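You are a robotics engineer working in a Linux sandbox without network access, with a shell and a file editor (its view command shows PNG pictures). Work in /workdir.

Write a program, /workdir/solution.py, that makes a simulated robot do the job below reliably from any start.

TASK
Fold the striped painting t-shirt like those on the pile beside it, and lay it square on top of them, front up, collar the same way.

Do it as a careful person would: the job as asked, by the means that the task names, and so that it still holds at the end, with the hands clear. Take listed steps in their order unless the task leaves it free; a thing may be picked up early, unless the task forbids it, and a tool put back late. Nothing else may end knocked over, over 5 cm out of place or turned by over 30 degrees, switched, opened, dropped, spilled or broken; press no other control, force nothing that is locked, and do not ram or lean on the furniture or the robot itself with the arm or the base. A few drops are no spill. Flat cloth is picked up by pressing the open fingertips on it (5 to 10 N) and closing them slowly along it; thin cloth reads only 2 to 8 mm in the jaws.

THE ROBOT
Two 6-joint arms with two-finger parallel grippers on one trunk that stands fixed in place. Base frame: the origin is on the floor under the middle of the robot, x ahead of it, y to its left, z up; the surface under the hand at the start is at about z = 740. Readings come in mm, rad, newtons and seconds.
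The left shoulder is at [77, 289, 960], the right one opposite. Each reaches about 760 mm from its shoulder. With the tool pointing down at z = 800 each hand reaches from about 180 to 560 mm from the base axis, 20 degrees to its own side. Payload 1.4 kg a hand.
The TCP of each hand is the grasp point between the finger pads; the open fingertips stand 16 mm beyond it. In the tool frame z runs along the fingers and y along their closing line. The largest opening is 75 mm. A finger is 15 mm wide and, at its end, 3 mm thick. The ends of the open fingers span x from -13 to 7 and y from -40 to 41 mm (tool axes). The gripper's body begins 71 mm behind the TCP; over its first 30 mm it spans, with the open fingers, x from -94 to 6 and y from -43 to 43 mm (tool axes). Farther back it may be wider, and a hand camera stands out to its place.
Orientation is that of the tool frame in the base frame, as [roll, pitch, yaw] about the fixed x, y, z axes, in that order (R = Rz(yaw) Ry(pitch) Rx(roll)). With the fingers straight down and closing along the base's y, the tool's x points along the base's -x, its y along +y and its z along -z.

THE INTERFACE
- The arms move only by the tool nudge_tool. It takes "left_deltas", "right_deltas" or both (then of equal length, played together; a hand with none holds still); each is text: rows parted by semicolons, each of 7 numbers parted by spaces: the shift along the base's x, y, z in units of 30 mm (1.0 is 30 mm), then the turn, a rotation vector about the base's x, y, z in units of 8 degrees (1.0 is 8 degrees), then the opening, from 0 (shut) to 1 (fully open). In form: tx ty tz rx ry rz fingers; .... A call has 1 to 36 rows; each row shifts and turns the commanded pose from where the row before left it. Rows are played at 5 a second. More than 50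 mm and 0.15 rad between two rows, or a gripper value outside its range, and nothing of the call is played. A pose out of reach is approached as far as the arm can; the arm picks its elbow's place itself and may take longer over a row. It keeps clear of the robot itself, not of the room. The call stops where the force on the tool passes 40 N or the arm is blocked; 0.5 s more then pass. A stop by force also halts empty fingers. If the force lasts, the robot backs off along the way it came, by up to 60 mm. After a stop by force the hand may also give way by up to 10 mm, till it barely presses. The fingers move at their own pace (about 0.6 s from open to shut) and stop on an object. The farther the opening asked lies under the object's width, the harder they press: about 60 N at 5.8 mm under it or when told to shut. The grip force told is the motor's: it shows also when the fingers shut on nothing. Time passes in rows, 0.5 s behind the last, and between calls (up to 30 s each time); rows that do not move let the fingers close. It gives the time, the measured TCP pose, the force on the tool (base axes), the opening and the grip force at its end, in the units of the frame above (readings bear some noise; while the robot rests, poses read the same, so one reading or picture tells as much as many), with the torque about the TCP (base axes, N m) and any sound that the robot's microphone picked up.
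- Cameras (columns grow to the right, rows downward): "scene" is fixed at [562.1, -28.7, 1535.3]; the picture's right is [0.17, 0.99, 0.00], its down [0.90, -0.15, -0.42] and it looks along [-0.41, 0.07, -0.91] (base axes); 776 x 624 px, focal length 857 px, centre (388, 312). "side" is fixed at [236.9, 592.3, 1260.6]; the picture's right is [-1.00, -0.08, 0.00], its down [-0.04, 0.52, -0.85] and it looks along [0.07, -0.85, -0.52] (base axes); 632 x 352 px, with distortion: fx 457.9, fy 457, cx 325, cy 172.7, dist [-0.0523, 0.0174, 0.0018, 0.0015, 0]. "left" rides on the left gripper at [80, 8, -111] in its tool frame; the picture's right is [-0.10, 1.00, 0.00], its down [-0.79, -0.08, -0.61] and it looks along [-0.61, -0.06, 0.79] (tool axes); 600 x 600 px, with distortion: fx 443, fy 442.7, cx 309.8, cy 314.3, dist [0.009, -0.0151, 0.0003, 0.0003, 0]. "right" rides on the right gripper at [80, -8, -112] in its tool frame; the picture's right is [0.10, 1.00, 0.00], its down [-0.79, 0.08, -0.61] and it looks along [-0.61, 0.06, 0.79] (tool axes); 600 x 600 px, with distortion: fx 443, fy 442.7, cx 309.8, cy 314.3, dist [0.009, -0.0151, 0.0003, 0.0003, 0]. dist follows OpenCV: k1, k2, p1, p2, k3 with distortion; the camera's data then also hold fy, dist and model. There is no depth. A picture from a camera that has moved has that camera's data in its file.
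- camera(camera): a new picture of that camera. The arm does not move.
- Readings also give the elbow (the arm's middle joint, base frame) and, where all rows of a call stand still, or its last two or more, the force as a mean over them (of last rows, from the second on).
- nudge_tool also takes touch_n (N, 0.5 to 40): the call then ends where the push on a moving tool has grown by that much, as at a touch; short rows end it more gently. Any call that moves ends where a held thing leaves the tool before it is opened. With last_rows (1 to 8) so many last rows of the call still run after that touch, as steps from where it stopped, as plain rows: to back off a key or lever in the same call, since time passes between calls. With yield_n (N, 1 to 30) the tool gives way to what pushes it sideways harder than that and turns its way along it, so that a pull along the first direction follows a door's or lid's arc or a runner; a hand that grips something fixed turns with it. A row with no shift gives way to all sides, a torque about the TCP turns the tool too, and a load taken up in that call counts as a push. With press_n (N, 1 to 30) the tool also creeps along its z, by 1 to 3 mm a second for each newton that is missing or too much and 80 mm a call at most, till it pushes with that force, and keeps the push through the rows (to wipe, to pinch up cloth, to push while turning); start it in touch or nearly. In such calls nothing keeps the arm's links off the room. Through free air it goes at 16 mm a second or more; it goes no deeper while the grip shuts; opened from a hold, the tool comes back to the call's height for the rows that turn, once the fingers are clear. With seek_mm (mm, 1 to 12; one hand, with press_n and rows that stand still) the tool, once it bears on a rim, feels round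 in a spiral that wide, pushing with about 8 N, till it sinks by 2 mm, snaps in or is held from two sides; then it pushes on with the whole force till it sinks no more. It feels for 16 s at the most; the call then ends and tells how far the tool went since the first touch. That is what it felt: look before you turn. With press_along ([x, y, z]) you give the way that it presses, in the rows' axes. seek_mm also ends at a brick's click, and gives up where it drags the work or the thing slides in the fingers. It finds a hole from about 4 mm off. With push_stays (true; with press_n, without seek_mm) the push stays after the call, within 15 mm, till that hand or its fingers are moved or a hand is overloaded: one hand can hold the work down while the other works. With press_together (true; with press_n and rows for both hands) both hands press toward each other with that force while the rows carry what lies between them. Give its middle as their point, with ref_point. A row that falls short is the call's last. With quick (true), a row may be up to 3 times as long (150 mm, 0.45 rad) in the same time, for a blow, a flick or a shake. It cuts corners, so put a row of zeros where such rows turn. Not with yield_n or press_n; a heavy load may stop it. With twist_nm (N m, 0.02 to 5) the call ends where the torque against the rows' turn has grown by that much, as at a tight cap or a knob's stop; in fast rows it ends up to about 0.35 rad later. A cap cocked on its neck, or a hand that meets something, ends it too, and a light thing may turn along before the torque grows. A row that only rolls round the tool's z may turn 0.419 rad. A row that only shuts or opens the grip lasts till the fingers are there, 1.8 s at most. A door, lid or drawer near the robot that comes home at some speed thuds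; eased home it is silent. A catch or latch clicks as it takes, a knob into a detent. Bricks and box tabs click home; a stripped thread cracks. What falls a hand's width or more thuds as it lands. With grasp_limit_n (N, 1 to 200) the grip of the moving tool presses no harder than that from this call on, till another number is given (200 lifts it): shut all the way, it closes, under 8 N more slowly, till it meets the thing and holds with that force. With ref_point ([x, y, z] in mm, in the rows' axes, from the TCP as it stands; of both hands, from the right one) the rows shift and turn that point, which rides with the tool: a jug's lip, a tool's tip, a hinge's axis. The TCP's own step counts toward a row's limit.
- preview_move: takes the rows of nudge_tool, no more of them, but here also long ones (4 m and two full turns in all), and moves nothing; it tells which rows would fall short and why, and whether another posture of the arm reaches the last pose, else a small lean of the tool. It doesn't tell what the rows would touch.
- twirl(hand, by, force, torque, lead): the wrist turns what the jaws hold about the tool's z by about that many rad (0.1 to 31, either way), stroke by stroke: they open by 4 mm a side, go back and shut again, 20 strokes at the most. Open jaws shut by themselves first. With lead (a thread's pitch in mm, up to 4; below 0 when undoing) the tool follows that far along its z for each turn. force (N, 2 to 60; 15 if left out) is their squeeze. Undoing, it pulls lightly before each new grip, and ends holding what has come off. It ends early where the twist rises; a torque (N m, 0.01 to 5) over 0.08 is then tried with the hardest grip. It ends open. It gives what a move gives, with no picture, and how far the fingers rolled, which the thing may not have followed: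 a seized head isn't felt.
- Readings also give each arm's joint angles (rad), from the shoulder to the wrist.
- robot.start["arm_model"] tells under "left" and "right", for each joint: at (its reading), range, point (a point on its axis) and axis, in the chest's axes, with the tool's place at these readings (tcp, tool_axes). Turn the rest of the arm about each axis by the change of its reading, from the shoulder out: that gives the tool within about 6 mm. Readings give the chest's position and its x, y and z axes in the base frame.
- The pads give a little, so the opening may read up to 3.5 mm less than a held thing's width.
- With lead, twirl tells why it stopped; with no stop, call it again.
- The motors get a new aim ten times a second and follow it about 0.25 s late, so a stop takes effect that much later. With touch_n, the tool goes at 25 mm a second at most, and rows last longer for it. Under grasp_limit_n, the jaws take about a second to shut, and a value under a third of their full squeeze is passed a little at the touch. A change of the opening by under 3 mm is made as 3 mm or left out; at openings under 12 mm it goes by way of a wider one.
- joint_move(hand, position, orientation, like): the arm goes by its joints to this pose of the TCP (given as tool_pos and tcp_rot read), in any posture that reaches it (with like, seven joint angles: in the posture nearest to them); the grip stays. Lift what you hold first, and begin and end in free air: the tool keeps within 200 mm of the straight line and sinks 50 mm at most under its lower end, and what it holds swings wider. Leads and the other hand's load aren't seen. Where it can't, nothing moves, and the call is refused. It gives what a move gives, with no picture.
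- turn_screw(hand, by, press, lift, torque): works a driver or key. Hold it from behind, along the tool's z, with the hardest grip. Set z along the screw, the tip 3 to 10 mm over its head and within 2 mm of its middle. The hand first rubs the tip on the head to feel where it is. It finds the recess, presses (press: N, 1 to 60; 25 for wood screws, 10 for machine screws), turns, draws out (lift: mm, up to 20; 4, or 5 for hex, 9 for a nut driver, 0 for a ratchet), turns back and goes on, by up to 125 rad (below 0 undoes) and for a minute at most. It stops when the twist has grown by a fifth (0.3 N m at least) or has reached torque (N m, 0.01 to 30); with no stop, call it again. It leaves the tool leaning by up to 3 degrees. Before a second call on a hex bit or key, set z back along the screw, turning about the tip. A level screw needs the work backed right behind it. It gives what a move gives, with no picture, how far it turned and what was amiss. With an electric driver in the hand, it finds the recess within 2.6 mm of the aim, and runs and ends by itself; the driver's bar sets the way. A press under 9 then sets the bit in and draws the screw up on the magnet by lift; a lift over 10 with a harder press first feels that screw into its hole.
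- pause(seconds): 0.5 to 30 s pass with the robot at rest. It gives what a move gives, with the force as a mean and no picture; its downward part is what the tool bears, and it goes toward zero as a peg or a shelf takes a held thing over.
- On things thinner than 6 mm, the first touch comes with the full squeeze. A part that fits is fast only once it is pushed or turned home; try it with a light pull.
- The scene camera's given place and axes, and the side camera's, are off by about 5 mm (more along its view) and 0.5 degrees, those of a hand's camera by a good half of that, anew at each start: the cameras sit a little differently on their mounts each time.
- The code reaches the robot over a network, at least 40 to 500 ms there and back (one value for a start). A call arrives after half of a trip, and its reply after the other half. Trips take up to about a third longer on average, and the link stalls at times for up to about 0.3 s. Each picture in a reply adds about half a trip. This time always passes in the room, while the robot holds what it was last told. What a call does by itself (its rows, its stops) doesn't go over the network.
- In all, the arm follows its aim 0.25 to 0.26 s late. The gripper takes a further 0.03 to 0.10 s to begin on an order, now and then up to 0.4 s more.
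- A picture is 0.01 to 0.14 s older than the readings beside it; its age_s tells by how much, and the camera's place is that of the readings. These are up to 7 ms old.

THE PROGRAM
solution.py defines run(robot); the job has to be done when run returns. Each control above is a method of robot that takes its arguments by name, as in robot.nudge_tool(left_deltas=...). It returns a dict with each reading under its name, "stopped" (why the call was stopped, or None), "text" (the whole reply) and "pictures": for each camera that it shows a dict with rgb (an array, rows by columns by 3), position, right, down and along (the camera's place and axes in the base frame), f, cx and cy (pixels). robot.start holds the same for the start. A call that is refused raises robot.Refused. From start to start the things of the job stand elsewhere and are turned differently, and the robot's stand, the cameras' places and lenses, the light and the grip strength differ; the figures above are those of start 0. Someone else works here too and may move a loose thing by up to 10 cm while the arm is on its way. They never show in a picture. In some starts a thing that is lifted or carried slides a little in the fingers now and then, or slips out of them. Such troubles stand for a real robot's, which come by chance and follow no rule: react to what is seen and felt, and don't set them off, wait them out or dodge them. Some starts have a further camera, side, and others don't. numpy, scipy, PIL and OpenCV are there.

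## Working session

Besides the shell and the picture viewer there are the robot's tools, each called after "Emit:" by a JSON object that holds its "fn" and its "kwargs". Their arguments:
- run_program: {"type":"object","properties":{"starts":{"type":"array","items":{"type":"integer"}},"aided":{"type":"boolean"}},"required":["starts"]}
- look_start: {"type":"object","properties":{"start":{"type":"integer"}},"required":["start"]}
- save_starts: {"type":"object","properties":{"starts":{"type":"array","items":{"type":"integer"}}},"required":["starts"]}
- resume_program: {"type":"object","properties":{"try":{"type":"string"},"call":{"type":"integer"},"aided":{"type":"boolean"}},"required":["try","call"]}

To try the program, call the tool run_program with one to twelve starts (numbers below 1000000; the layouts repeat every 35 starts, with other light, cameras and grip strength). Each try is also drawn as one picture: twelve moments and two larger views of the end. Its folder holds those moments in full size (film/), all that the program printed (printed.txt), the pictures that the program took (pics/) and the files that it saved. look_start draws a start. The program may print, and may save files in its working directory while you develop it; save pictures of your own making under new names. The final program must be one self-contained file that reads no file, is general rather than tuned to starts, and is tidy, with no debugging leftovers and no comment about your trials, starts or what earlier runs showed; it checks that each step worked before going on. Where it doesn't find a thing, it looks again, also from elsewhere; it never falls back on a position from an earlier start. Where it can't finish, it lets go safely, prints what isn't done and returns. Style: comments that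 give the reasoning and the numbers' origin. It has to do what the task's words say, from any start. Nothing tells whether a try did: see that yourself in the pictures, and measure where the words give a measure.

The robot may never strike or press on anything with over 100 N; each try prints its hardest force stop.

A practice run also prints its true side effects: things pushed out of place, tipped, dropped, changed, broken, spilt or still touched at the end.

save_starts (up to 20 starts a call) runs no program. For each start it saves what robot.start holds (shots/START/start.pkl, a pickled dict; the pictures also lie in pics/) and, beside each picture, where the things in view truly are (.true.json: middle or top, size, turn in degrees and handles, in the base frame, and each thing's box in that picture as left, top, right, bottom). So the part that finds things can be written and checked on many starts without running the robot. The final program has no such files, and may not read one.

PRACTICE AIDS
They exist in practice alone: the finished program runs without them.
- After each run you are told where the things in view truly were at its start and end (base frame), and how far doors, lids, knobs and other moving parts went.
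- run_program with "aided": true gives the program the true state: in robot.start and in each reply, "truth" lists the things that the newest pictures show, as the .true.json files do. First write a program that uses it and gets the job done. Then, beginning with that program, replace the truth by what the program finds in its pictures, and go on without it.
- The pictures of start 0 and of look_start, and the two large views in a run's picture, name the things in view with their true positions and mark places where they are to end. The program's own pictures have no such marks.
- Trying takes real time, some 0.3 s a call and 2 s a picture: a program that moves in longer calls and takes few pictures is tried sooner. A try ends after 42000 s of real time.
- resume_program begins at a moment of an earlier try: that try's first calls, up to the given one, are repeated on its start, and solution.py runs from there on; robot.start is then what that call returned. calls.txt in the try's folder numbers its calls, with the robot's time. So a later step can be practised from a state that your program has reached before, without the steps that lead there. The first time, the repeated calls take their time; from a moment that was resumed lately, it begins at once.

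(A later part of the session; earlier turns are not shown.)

Emit:
{"fn": "run_program", "kwargs": {"starts": [1,23,28,27,5,24,8,0,2,32,6,30], "aided": true}}

```text
start 1: the program ran to its end; ended at 27 s after 9 calls; force stops 0; side effects: none; picture: runs/010_start1/film.png
truly, at the start (base frame, mm): striped t-shirt middle [411.0, -8.0, 742.0], its own corners (two of the hem, then the upper outer ends) [[177.0, 155.0, 742.0], [183.0, -178.0, 742.0], [530.0, -258.0, 743.0], [521.0, 247.0, 743.0]], the middle of its top edge [614.0, -4.0, 742.0], 100% lying open; folded striped t-shirt middle [330.0, -425.0, 771.0], turned -89.0 degrees; folded striped t-shirt middle [340.0, -421.0, 750.0], turned -91.0 degrees
truly, at the end (base frame, mm): striped t-shirt middle [310.0, 12.0, 746.0], its own corners (two of the hem, then the upper outer ends) [[523.0, 159.0, 742.0], [520.0, -145.0, 742.0], [222.0, -204.0, 748.0], [248.0, 197.0, 749.0]], the middle of its top edge [261.0, 18.0, 746.0], 77% lying open; brush crock middle [745.0, 540.0, 840.0], turned 77.0 degrees

start 23: the program ran to its end; ended at 21 s after 9 calls; force stops 0; side effects: none; picture: runs/010_start23/film.png
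truly, at the start (base frame, mm): striped t-shirt middle [402.0, 40.0, 742.0], its own corners (two of the hem, then the upper outer ends) [[165.0, 199.0, 742.0], [176.0, -133.0, 742.0], [525.0, -208.0, 743.0], [509.0, 296.0, 743.0]], the middle of its top edge [605.0, 47.0, 742.0], 100% lying open; folded striped t-shirt middle [330.0, -425.0, 771.0], turned -89.0 degrees; folded striped t-shirt middle [340.0, -421.0, 750.0], turned -91.0 degrees
truly, at the end (base frame, mm): striped t-shirt middle [409.0, 41.0, 742.0], its own corners (two of the hem, then the upper outer ends) [[177.0, 199.0, 742.0], [186.0, -134.0, 742.0], [538.0, -201.0, 741.0], [515.0, 291.0, 741.0]], the middle of its top edge [604.0, 52.0, 742.0], 100% lying open; folded striped t-shirt middle [340.0, -421.0, 750.0], turned -91.0 degrees; folded striped t-shirt middle [330.0, -425.0, 771.0], turned -89.0 degrees

start 28: the program ran to its end; ended at 22 s after 9 calls; force stops 0; side effects: none; picture: runs/010_start28/film.png
truly, at the start (base frame, mm): striped t-shirt middle [422.0, 12.0, 742.0], its own corners (two of the hem, then the upper outer ends) [[188.0, 175.0, 742.0], [193.0, -158.0, 742.0], [541.0, -238.0, 743.0], [533.0, 266.0, 743.0]], the middle of its top edge [625.0, 15.0, 742.0], 100% lying open; folded striped t-shirt middle [380.0, -475.0, 771.0], turned -89.0 degrees; folded striped t-shirt middle [390.0, -471.0, 750.0], turned -91.0 degrees
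truly, at the end (base frame, mm): striped t-shirt middle [298.0, 13.0, 746.0], its own corners (two of the hem, then the upper outer ends) [[507.0, 173.0, 742.0], [507.0, -152.0, 747.0], [184.0, -219.0, 754.0], [224.0, 231.0, 764.0]], the middle of its top edge [259.0, 15.0, 749.0], 77% lying open

start 27: the program ran to its end; ended at 28 s after 9 calls; force stops 0; side effects: none; picture: runs/010_start27/film.png
truly, at the start (base frame, mm): striped t-shirt middle [462.0, 12.0, 742.0], its own corners (two of the hem, then the upper outer ends) [[230.0, 177.0, 742.0], [231.0, -156.0, 742.0], [578.0, -240.0, 743.0], [576.0, 265.0, 743.0]], the middle of its top edge [665.0, 13.0, 742.0], 100% lying open; folded striped t-shirt middle [330.0, -425.0, 771.0], turned -89.0 degrees; folded striped t-shirt middle [340.0, -421.0, 750.0], turned -91.0 degrees
truly, at the end (base frame, mm): striped t-shirt middle [507.0, 12.0, 747.0], its own corners (two of the hem, then the upper outer ends) [[601.0, 146.0, 749.0], [604.0, -147.0, 748.0], [404.0, -194.0, 741.0], [436.0, 192.0, 745.0]], the middle of its top edge [312.0, 35.0, 744.0], 74% lying open

start 5: the program ran to its end; ended at 69 s after 22 calls; force stops 0; side effects: none; picture: runs/010_start5/film.png
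truly, at the start (base frame, mm): striped t-shirt middle [455.0, 38.0, 742.0], its own corners (two of the hem, then the upper outer ends) [[176.0, 98.0, 742.0], [308.0, -207.0, 742.0], [660.0, -149.0, 743.0], [460.0, 315.0, 743.0]], the middle of its top edge [641.0, 118.0, 742.0], 100% lying open; folded striped t-shirt middle [330.0, -425.0, 771.0], turned -89.0 degrees; folded striped t-shirt middle [340.0, -421.0, 750.0], turned -91.0 degrees
truly, at the end (base frame, mm): striped t-shirt middle [489.0, -23.0, 756.0], its own corners (two of the hem, then the upper outer ends) [[520.0, 9.0, 780.0], [443.0, 35.0, 783.0], [419.0, -10.0, 760.0], [433.0, 22.0, 746.0]], the middle of its top edge [503.0, 70.0, 742.0], 25% lying open; folded striped t-shirt middle [330.0, -425.0, 771.0], turned -89.0 degrees; folded striped t-shirt middle [340.0, -421.0, 750.0], turned -91.0 degrees

start 24: the program ran to its end; ended at 54 s after 19 calls; force stops 0; side effects: none; picture: runs/010_start24/film.png
truly, at the start (base frame, mm): striped t-shirt middle [462.0, 21.0, 742.0], its own corners (two of the hem, then the upper outer ends) [[194.0, 118.0, 742.0], [284.0, -203.0, 742.0], [641.0, -191.0, 743.0], [504.0, 295.0, 743.0]], the middle of its top edge [657.0, 76.0, 742.0], 100% lying open; folded striped t-shirt middle [330.0, -425.0, 771.0], turned -89.0 degrees; folded striped t-shirt middle [340.0, -421.0, 750.0], turned -91.0 degrees
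truly, at the end (base frame, mm): striped t-shirt middle [460.0, 129.0, 757.0], its own corners (two of the hem, then the upper outer ends) [[484.0, 244.0, 770.0], [539.0, 131.0, 772.0], [292.0, 90.0, 741.0], [425.0, 138.0, 748.0]], the middle of its top edge [503.0, 211.0, 742.0], 30% lying open; folded striped t-shirt middle [330.0, -425.0, 771.0], turned -89.0 degrees; folded striped t-shirt middle [340.0, -421.0, 750.0], turned -91.0 degrees

start 8: the program ran to its end; ended at 77 s after 21 calls; force stops 0; side effects: none; picture: runs/010_start8/film.png
truly, at the start (base frame, mm): striped t-shirt middle [457.0, 64.0, 742.0], its own corners (two of the hem, then the upper outer ends) [[220.0, 223.0, 742.0], [232.0, -110.0, 742.0], [581.0, -184.0, 743.0], [563.0, 320.0, 743.0]], the middle of its top edge [660.0, 71.0, 742.0], 100% lying open; folded striped t-shirt middle [330.0, -425.0, 771.0], turned -89.0 degrees; folded striped t-shirt middle [340.0, -421.0, 750.0], turned -91.0 degrees
truly, at the end (base frame, mm): striped t-shirt middle [384.0, 9.0, 750.0], its own corners (two of the hem, then the upper outer ends) [[387.0, 154.0, 742.0], [394.0, -144.0, 742.0], [433.0, -153.0, 741.0], [415.0, 151.0, 746.0]], the middle of its top edge [498.0, 17.0, 742.0], 49% lying open; folded striped t-shirt middle [330.0, -425.0, 771.0], turned -89.0 degrees; folded striped t-shirt middle [340.0, -421.0, 750.0], turned -91.0 degrees

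start 0: the program ran to its end; ended at 61 s after 21 calls; force stops 0; side effects: none; picture: runs/010_start0/film.png
truly, at the start (base frame, mm): striped t-shirt middle [445.0, 49.0, 742.0], its own corners (two of the hem, then the upper outer ends) [[195.0, 185.0, 742.0], [236.0, -145.0, 742.0], [590.0, -187.0, 743.0], [528.0, 313.0, 743.0]], the middle of its top edge [646.0, 74.0, 742.0], 100% lying open; folded striped t-shirt middle [330.0, -425.0, 771.0], turned -89.0 degrees; folded striped t-shirt middle [340.0, -421.0, 750.0], turned -91.0 degrees
truly, at the end (base frame, mm): striped t-shirt middle [393.0, 3.0, 752.0], its own corners (two of the hem, then the upper outer ends) [[449.0, 122.0, 745.0], [445.0, -116.0, 748.0], [426.0, -147.0, 741.0], [418.0, 138.0, 756.0]], the middle of its top edge [485.0, -8.0, 742.0], 41% lying open; folded striped t-shirt middle [330.0, -425.0, 771.0], turned -89.0 degrees; folded striped t-shirt middle [340.0, -421.0, 750.0], turned -91.0 degrees

start 2: the program ran to its end; ended at 182 s after 1511 calls; force stops 0; side effects: none; picture: runs/010_start2/film.png
truly, at the start (base frame, mm): striped t-shirt middle [430.0, 9.0, 742.0], its own corners (two of the hem, then the upper outer ends) [[232.0, 215.0, 742.0], [172.0, -113.0, 742.0], [497.0, -260.0, 743.0], [588.0, 237.0, 743.0]], the middle of its top edge [630.0, -27.0, 742.0], 100% lying open; folded striped t-shirt middle [330.0, -475.0, 771.0], turned -89.0 degrees; folded striped t-shirt middle [340.0, -471.0, 750.0], turned -91.0 degrees
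truly, at the end (base frame, mm): striped t-shirt middle [430.0, 9.0, 742.0], its own corners (two of the hem, then the upper outer ends) [[232.0, 215.0, 742.0], [172.0, -113.0, 742.0], [497.0, -260.0, 743.0], [588.0, 237.0, 743.0]], the middle of its top edge [630.0, -27.0, 742.0], 100% lying open; folded striped t-shirt middle [327.0, -463.0, 771.0], turned -89.0 degrees; folded striped t-shirt middle [340.0, -462.0, 750.0], turned -89.0 degrees

start 32: the program ran to its end; ended at 144 s after 1511 calls; force stops 0; side effects: none; picture: runs/010_start32/film.png
truly, at the start (base frame, mm): striped t-shirt middle [435.0, -88.0, 742.0], its own corners (two of the hem, then the upper outer ends) [[236.0, 116.0, 742.0], [178.0, -212.0, 742.0], [505.0, -356.0, 743.0], [592.0, 141.0, 743.0]], the middle of its top edge [635.0, -123.0, 742.0], 100% lying open; folded striped t-shirt middle [330.0, -525.0, 771.0], turned -89.0 degrees; folded striped t-shirt middle [340.0, -521.0, 750.0], turned -91.0 degrees
truly, at the end (base frame, mm): striped t-shirt middle [435.0, -88.0, 742.0], its own corners (two of the hem, then the upper outer ends) [[236.0, 116.0, 742.0], [178.0, -212.0, 742.0], [505.0, -356.0, 743.0], [592.0, 141.0, 743.0]], the middle of its top edge [635.0, -123.0, 742.0], 100% lying open; folded striped t-shirt middle [330.0, -513.0, 771.0], turned -92.0 degrees; folded striped t-shirt middle [339.0, -518.0, 750.0], turned -93.0 degrees

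start 6: the program ran to its end; ended at 424 s after 1370 calls; force stops 0; side effects: none; picture: runs/010_start6/film.png
truly, at the start (base frame, mm): striped t-shirt middle [442.0, 68.0, 742.0], its own corners (two of the hem, then the upper outer ends) [[208.0, 232.0, 742.0], [213.0, -101.0, 742.0], [560.0, -183.0, 743.0], [554.0, 322.0, 743.0]], the middle of its top edge [645.0, 71.0, 742.0], 100% lying open; folded striped t-shirt middle [330.0, -325.0, 771.0], turned -89.0 degrees; folded striped t-shirt middle [340.0, -321.0, 750.0], turned -91.0 degrees
truly, at the end (base frame, mm): striped t-shirt middle [442.0, 68.0, 742.0], its own corners (two of the hem, then the upper outer ends) [[208.0, 232.0, 742.0], [213.0, -101.0, 742.0], [560.0, -183.0, 743.0], [554.0, 322.0, 743.0]], the middle of its top edge [645.0, 71.0, 742.0], 100% lying open; folded striped t-shirt middle [330.0, -325.0, 771.0], turned -89.0 degrees; folded striped t-shirt middle [340.0, -321.0, 750.0], turned -91.0 degrees

start 30: the program ran to its end; ended at 385 s after 1493 calls; force stops 0; side effects: none; picture: runs/010_start30/film.png
truly, at the start (base frame, mm): striped t-shirt middle [436.0, -28.0, 742.0], its own corners (two of the hem, then the upper outer ends) [[199.0, 130.0, 742.0], [211.0, -203.0, 742.0], [560.0, -276.0, 743.0], [542.0, 229.0, 743.0]], the middle of its top edge [639.0, -20.0, 742.0], 100% lying open; folded striped t-shirt middle [380.0, -475.0, 771.0], turned -89.0 degrees; folded striped t-shirt middle [390.0, -471.0, 750.0], turned -91.0 degrees
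truly, at the end (base frame, mm): striped t-shirt middle [436.0, -28.0, 742.0], its own corners (two of the hem, then the upper outer ends) [[199.0, 130.0, 742.0], [211.0, -203.0, 742.0], [560.0, -276.0, 743.0], [542.0, 229.0, 743.0]], the middle of its top edge [639.0, -20.0, 742.0], 100% lying open; folded striped t-shirt middle [380.0, -475.0, 771.0], turned -89.0 degrees; folded striped t-shirt middle [390.0, -471.0, 750.0], turned -91.0 degrees
```

```bash
cd /workdir; for s in 1 23 28 27; do echo == $s; grep -v truth runs/010_start$s/log.txt | cut -c1-230; done; grep -A3 -E 'push|pile' runs/010_start32/log.txt | cut -c1-160 | head -40
```

```text
== 1
   grip {'left': array([577.3, 145.4]), 'right': array([ 582.5, -154.6])}
   .. pinch gap/plat/table/slackL/slackR [164. 160.  42.   7.  13.] rows [ 0  0 14 10  8] of 19
[pinch] rows 19 t=10.0 real 359  
     l tip [571.6 137.1 744.1] err [ 14.9 -14.   38.6] [-2.8 -3.6 -0.3] F [1.3, -0.8, 10.0] w 2.2
     r tip [ 579.6 -148.6  740.6] err [19.  11.6 35.9] [ 2.8 -4.2  0.3] F [-4.4, -1.4, 9.2] w 2.3
   .. flip gap/plat/table/slackL/slackR [103.  33.  70.   6.   7.] rows [34 31  0  2 21] of 35
[flip] rows 35 t=17.8 real 195  
     l tip [225.8 145.2 760.2] err [ 0.6 -6.4  0.3] [-1.6 -0.7  0.4] F [-2.9, 1.2, 1.4] w 2.1
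     r tip [ 227.4 -143.7  759.3] err [ 2.1  7.8 -0.6] [ 1.6 -1.1 -0.5] F [-4.4, 0.2, 1.1] w 2.2
   .. rel gap/plat/table/slackL/slackR [103.  45.  85.  63.  63.] rows [0 0 0 0 0] of 4
[rel] rows 4 t=19.6 real 45  
     l tip [247.7 152.4 818.2] err [-2.1  0.4 -1.8] [-0.   0.5  0. ] F [-1.9, -0.2, -2.7] w 26.1
     r tip [ 248.4 -151.   818.9] err [-1.4  1.1 -1.1] [-0.2  0.6 -0.1] F [-1.3, 0.8, -3.0] w 26.2
   .. away gap/plat/table/slackL/slackR [189.  97. 163.  33.  33.] rows [0 0 0 6 6] of 7
[away] rows 7 t=22.3 real 8  
     l tip [347.3 377.2 929.3] err [-2.7 -2.9 -0.7] [ 0.4  0.2 -0.1] F [-4.0, -0.5, -0.7] w 36.1
     r tip [ 348.8 -379.   930.5] err [-1.2  1.1  0.5] [-0.3 -0.   0. ] F [-2.3, 0.8, -1.2] w 36.2
   pile [330.0, -425.0, 771.0] -89.0
   pile [340.0, -421.0, 750.0] -91.0
   grip {'left': array([503.1, 163.9]), 'right': array([143.3, 175.1])}
   !! pinch gap/plat/table/slackL/slackR [ 20. -59.  44.  10.  39.] rows [14 19 19 11  0] of 24
[pinch] rows 24 t=26.1 real 8  ["right hand out of reach, approached as far as the arm can: row 11 (row 11: the arm would meet the robot's body; short by 43.0 mm and 0.105 rad)"]
     l tip [489.7 181.1 838.8] err [ -3.   14.1 123.2] [-1.6 -4.8  0.8] F [-11.4, 3.4, -1.5] w 36.1
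     r tip [193.6  10.5 821.9] err [  56.1 -132.   113.5] [-19.5   5.6 -11.4] F [-2.4, -6.0, 0.2] w 36.2
FAILED pinch
== 23
   grip {'left': array([560. , 210.6]), 'right': array([ 570.6, -119.2])}
   .. pinch gap/plat/table/slackL/slackR [216. 192.  42.  10.  13.] rows [ 8  0 12  6  6] of 17
[pinch] rows 17 t=9.5 real 392  
     l tip [555.3 205.8 740.8] err [13.  -7.7 30.5] [-1.6 -3.1 -0.1] F [3.0, -1.2, 9.2] w 2.1
     r tip [ 566.4 -112.1  744.1] err [17.3 14.3 39.2] [ 2.9 -4.2  0.3] F [-1.9, 0.0, 10.6] w 1.5
   .. flip gap/plat/table/slackL/slackR [136.  32.  70.   8.   8.] rows [34 31  0  6  6] of 35
[flip] rows 35 t=11.3 real 57 stopped in row 5 (left hand): the held thing left the tool; the commanded pose is now the measured one ['stopped in row 5 (left hand): the held thing left the tool; the commanded pose is now the measu
     l tip [556.4 209.4 791.1] err [326.9  44.1  31.1] [ -6.4 -16.5  15. ] F [-3.1, 0.2, -0.4] w 0.0
     r tip [ 567.7 -118.9  789.3] err [336.3  45.3  28.8] [ 11.3 -22.8 -14.4] F [-3.2, -1.1, -1.3] w 0.0
   .. rel gap/plat/table/slackL/slackR [214. 287. 125.   8.   7.] rows [0 0 0 3 3] of 4
[rel] rows 4 t=13.4 real 5  
     l tip [543.9 215.7 844.9] err [-1.8  0.  -6.2] [ 0.2  0.7 -0.1] F [-1.9, 0.3, -2.1] w 26.0
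     r tip [ 558.1 -127.7  842.7] err [-4.   1.6 -6.5] [-0.5  0.9  0. ] F [-0.8, -0.6, -1.3] w 26.0
   .. away gap/plat/table/slackL/slackR [282. 200. 195.  26.  27.] rows [0 7 0 0 0] of 8
[away] rows 8 t=15.9 real 5  
     l tip [349.  377.8 928.3] err [-0.9 -2.2 -1.7] [-0.   0.4  0.2] F [-2.7, -0.7, -0.6] w 35.0
     r tip [ 351.1 -380.7  928. ] err [ 1.2 -0.7 -2. ] [0.  0.3 0. ] F [2.4, 0.4, -1.1] w 35.0
   pile [330.0, -425.0, 771.0] -89.0
   pile [340.0, -421.0, 750.0] -91.0
   grip {'left': array([ 213.7, -122.2]), 'right': array([ 573.1, -101.6])}
   !! pinch gap/plat/table/slackL/slackR [-15.  19.  36.  15.   9.] rows [11 18 18 11 11] of 23
[pinch] rows 23 t=20.1 real 7  ['left hand out of reach, approached as far as the arm can: row 12 (row 12: the arm would meet the other arm; short by 40.0 mm and 0.087 rad)', 'right hand out of reach, approached as far as the arm 
     l tip [222.6 -81.4 839. ] err [ 12.9  30.1 121.9] [-2.4 -1.   5.3] F [1.7, -3.0, -0.3] w 35.0
     r tip [ 575.9 -204.5  807.4] err [ 30.1 -91.5 106.7] [-3.8  2.2 -1.2] F [-8.8, -2.5, -0.8] w 35.0
FAILED pinch
   pile [340.0, -421.0, 750.0] -91.0
   pile [330.0, -425.0, 771.0] -89.0
== 28
   grip {'left': array([567.5, 209.2]), 'right': array([ 573.4, -180.8])}
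   .. pinch gap/plat/table/slackL/slackR [259. 182.  45.  11.   9.] rows [ 0  0 12  6  6] of 17
[pinch] rows 17 t=5.0 real 155  
     l tip [562.7 205.1 740.7] err [14.  -7.1 31.6] [-1.7 -3.5 -0.2] F [7.6, -1.5, 8.3] w 2.4
     r tip [ 569.2 -175.5  742.7] err [15.6  9.5 35.3] [ 2.2 -3.5  0.1] F [3.8, 2.1, 9.2] w 1.7
   .. flip gap/plat/table/slackL/slackR [203.  32.  72.   9.   9.] rows [34 31  0 21 21] of 35
[flip] rows 35 t=12.9 real 249  
     l tip [225.3 194.4 760.3] err [ 0.3 -2.3  0.4] [-0.9 -0.1  0.9] F [-4.4, 0.1, 1.3] w 2.4
     r tip [ 226.7 -190.3  759.4] err [ 1.6  6.4 -0.5] [ 1.1 -0.4 -0.5] F [-3.9, -1.2, 2.2] w 1.7
   .. rel gap/plat/table/slackL/slackR [203.  45.  85.  51.  51.] rows [0 0 0 0 0] of 4
[rel] rows 4 t=14.8 real 47  
     l tip [247.5 197.4 818.3] err [-2.3  0.4 -1.7] [0.1 0.5 0.3] F [-0.4, -1.2, -2.5] w 26.2
     r tip [ 247.  -196.8  817.3] err [-2.8  0.2 -2.7] [-0.   0.5  0.1] F [0.4, 1.2, -3.4] w 26.5
   .. away gap/plat/table/slackL/slackR [287.  99. 166.  33.  33.] rows [0 0 0 5 5] of 6
[away] rows 6 t=16.8 real 3  
     l tip [347.3 380.3 932. ] err [-2.7  0.3  2. ] [0.1 0.2 0.2] F [-5.9, -1.2, -2.0] w 34.7
     r tip [ 350.4 -377.6  931.2] err [0.4 2.5 1.2] [-0.5 -0.1  0.3] F [-6.1, 3.1, -1.8] w 35.7
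   pile [380.0, -475.0, 771.0] -89.0
   pile [390.0, -471.0, 750.0] -91.0
   grip {'left': array([484.8, 166.9]), 'right': array([231.6, 206.9])}
   !! pinch gap/plat/table/slackL/slackR [ 3. 19. 38. 19. 13.] rows [15 19 19 11 11] of 24
[pinch] rows 24 t=20.7 real 6  ['left hand out of reach, approached as far as the arm can: row 12 (row 12: the arm would meet the other arm; short by 11.0 mm and 0.017 rad)', 'right hand out of reach, approached as far as the arm 
     l tip [478.1 176.9 835.3] err [  4.1   6.8 117.8] [-1.  -2.6  0.6] F [-10.4, 3.3, -0.7] w 34.7
     r tip [252.5 105.9 804.9] err [ 31.8 -68.9 103. ] [-18.3   6.5  -1.6] F [-3.2, -5.7, 0.5] w 35.7
FAILED pinch
== 27
   grip {'left': array([254.6, 160.6]), 'right': array([ 256.4, -139.4])}
   .. pinch gap/plat/table/slackL/slackR [110.  43.  53.  37.  38.] rows [4 9 8 0 0] of 13
[pinch] rows 13 t=8.8 real 363  
     l tip [255.3 154.5 742.7] err [ 0.8 -6.6 10.8] [-1.3  0.2  0.4] F [0.7, -0.6, 8.3] w 2.6
     r tip [ 255.6 -134.7  741.3] err [-0.2  5.8 10.1] [ 1.4  0.5 -0.2] F [-0.9, -0.2, 8.3] w 2.2
   .. flip gap/plat/table/slackL/slackR [127.  57.  83.   6.   6.] rows [ 0  0 33 33 33] of 34
[flip] rows 34 t=16.5 real 204  
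     l tip [628.7 143.9 763.7] err [-1.2 -7.8  3.7] [-1.   0.1 -0.7] F [6.6, -2.7, -1.5] w 2.6
     r tip [ 629.4 -146.1  761.7] err [-0.6  5.7  1.7] [0.8 0.  0.3] F [-11.4, -2.3, 0.0] w 2.2
   .. rel gap/plat/table/slackL/slackR [200. 324.  83.   6.   6.] rows [0 3 0 0 0] of 4
[rel] rows 4 t=19.7 real 59  
     l tip [618.6 151.8 818.8] err [ 0.3 -3.2 -1.2] [-0.2  0.2 -0.2] F [-10.1, 2.5, -0.8] w 26.2
     r tip [ 616.3 -152.2  817.5] err [-2.   2.7 -2.5] [0.2 0.2 0.4] F [-6.2, -2.0, -1.6] w 26.2
   .. away gap/plat/table/slackL/slackR [254. 200. 162.  26.  26.] rows [0 8 0 0 0] of 9
[away] rows 9 t=22.5 real 6  
     l tip [350.9 376.4 928.5] err [ 0.9 -3.5 -1.5] [-0.2 -0.1 -0. ] F [2.0, 0.9, 0.1] w 35.5
     r tip [ 351.2 -378.4  930. ] err [1.1 1.6 0. ] [ 0.1 -0.2  0.1] F [-3.6, 0.4, -2.2] w 35.2
   pile [330.0, -425.0, 771.0] -89.0
   pile [340.0, -421.0, 750.0] -91.0
   grip {'left': array([596.6, 157.4]), 'right': array([238.8, 197.1])}
   !! pinch gap/plat/table/slackL/slackR [-1. 24. 39.  9. 19.] rows [15 19 19 11 11] of 24
[pinch] rows 24 t=26.8 real 7 stopped in row 13 (left hand): the arm was blocked (arm near the other arm); the commanded pose is now the measured one ['stopped in row 13 (left hand): the arm was blocked (arm near the other arm); t
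     l tip [573.1 178.2 837.3] err [ -0.7  14.3 134.7] [ 0.  -5.7  0.9] F [5.8, -2.0, -0.4] w 35.5
     r tip [267.9  63.5 812. ] err [  40.6 -101.9  109.2] [-17.7   7.6  -5.8] F [2.8, 5.1, -1.1] w 35.2
FAILED pinch
   .. to pile gap/plat/table/slackL/slackR [251. 138.  87.  17.   8.] rows [ 0  0 16  0  0] of 17
[to pile] rows 17 t=4.0 real 10  
     r tip [ 334.7 -653.8  754.9] err [-0.4 -2.2  4.9] [-0.4 -0.2  0. ] F [4.8, -7.3, 0.1] w 75.1
   .. push gap/plat/table/slackL/slackR [365. 138.  87.  17.  57.] rows [6 0 0 0 0] of 7
[push] rows 7 t=6.0 real 9  
     r tip [ 334.3 -522.4  749.6] err [-0.8 -5.7 -0.4] [-0.6 -0.4 -0.2] F [5.4, -5.7, -2.7] w 75.1
   .. off gap/plat/table/slackL/slackR [361. 138.  89.  17.  21.] rows [7 0 0 0 7] of 8
[off] rows 8 t=8.2 real 7  
--
   pile [330.0, -416.0, 771.0] -89.0
   pile [340.0, -417.0, 750.0] -90.0
   .. to pile gap/plat/table/slackL/slackR [176. 138.  64.  17.  13.] rows [13  0 16  0  0] of 17
[to pile] rows 17 t=14.5 real 10  
     r tip [ 334.3 -290.4  753.1] err [-0.7 -1.   3.1] [ 0.5 -0.2 -0.2] F [0.1, 0.4, 1.5] w 75.1
   .. push gap/plat/table/slackL/slackR [198. 138.  64.  17.  36.] rows [0 0 0 0 6] of 7
[push] rows 7 t=16.5 real 10  
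     r tip [ 335.9 -421.   748.6] err [ 0.9  2.5 -1.4] [0.3 0.  0.2] F [4.1, 1.7, -1.7] w 75.1
   .. off gap/plat/table/slackL/slackR [269. 138.  66.  17.  35.] rows [3 0 0 0 8] of 9
[off] rows 9 t=18.9 real 6  
--
   pile [330.0, -513.0, 771.0] -92.0
   pile [339.0, -518.0, 750.0] -93.0
   ..  gap/plat/table/slackL/slackR [385. 146. 287.  20.  12.] rows [0 0 5 0 0] of 6
[] rows 6 t=23.0 real 5  
     l tip [328.  298.1 949.4] err [-1.9 -1.9 -0.6] [0.1 0.3 0.1] F [-2.0, 0.4, -1.9] w 36.3
```

```bash
cd /workdir; ls runs/010_start{1,28,27,5,24,8,0}/pics/*scene.png | tr '\n' ' '; A=""; for s in 1 28 27; do f=($(ls runs/010_start$s/pics/*_scene.png)); A="$A ${f[1]}"; done; python3 dev/ortho.py dev/m1.png 4 120,680,-300,320,744,1.5 $A $(ls runs/010_start5/pics/*_scene.png | tail -n +2) $(ls runs/010_start24/pics/*_scene.png | tail -n +2)
```

```text
runs/010_start0/pics/000_scene.png runs/010_start0/pics/007_scene.png runs/010_start0/pics/012_scene.png runs/010_start0/pics/020_scene.png runs/010_start0/pics/026_scene.png runs/010_start1/pics/000_scene.png runs/010_start1/pics/007_scene.png runs/010_start1/pics/010_scene.png runs/010_start24/pics/000_scene.png runs/010_start24/pics/008_scene.png runs/010_start24/pics/015_scene.png runs/010_start24/pics/023_scene.png runs/010_start27/pics/000_scene.png runs/010_start27/pics/008_scene.png runs/010_start27/pics/011_scene.png runs/010_start28/pics/000_scene.png runs/010_start28/pics/007_scene.png runs/010_start28/pics/010_scene.png runs/010_start5/pics/000_scene.png runs/010_start5/pics/009_scene.png runs/010_start5/pics/016_scene.png runs/010_start5/pics/021_scene.png runs/010_start5/pics/027_scene.png runs/010_start8/pics/000_scene.png runs/010_start8/pics/008_scene.png runs/010_start8/pics/013_scene.png runs/010_start8/pics/021_scene.png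 runs/010_start8/pics/027_scene.png 
```

View /workdir/dev/m1.png

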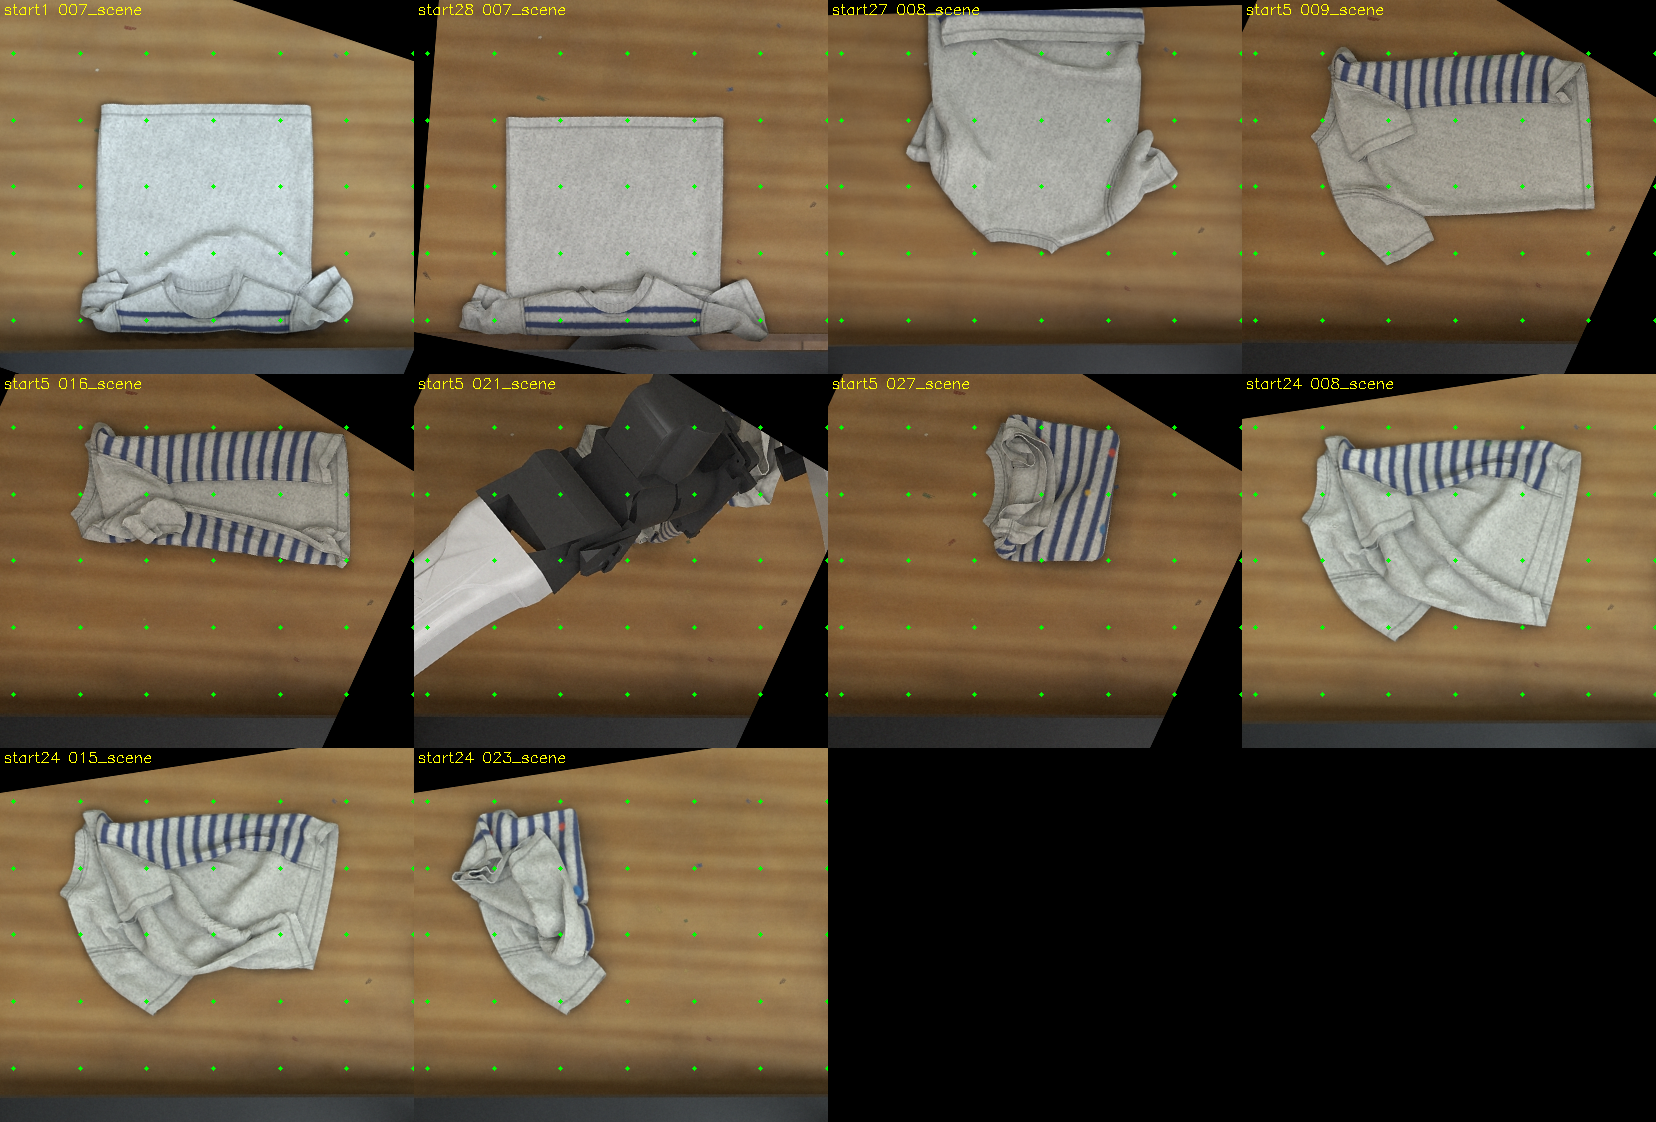

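```bash
cd /workdir; ls; ls dev; ls runs | tail -30
```

```text
dev
pics
runs
shots
solution.py
start0
b2.py
base.py
build.sh
dry.py
e1.py
e2.py
e3.py
e4.py
e5.py
e6.py
e7.py
fitk.py
k2.py
kin.py
m1.png
m2.png
mont.py
ortho.py
reach.py
survey.py
007_start27
007_start5
007_start8
008_start1
008_start2
008_start3
009_start110
009_start20
009_start24
009_start29
009_start40
009_start5
009_start55
009_start59
009_start64
009_start75
009_start90
009_start94
010_start0
010_start1
010_start2
010_start23
010_start24
010_start27
010_start28
010_start30
010_start32
010_start5
010_start6
010_start8
```

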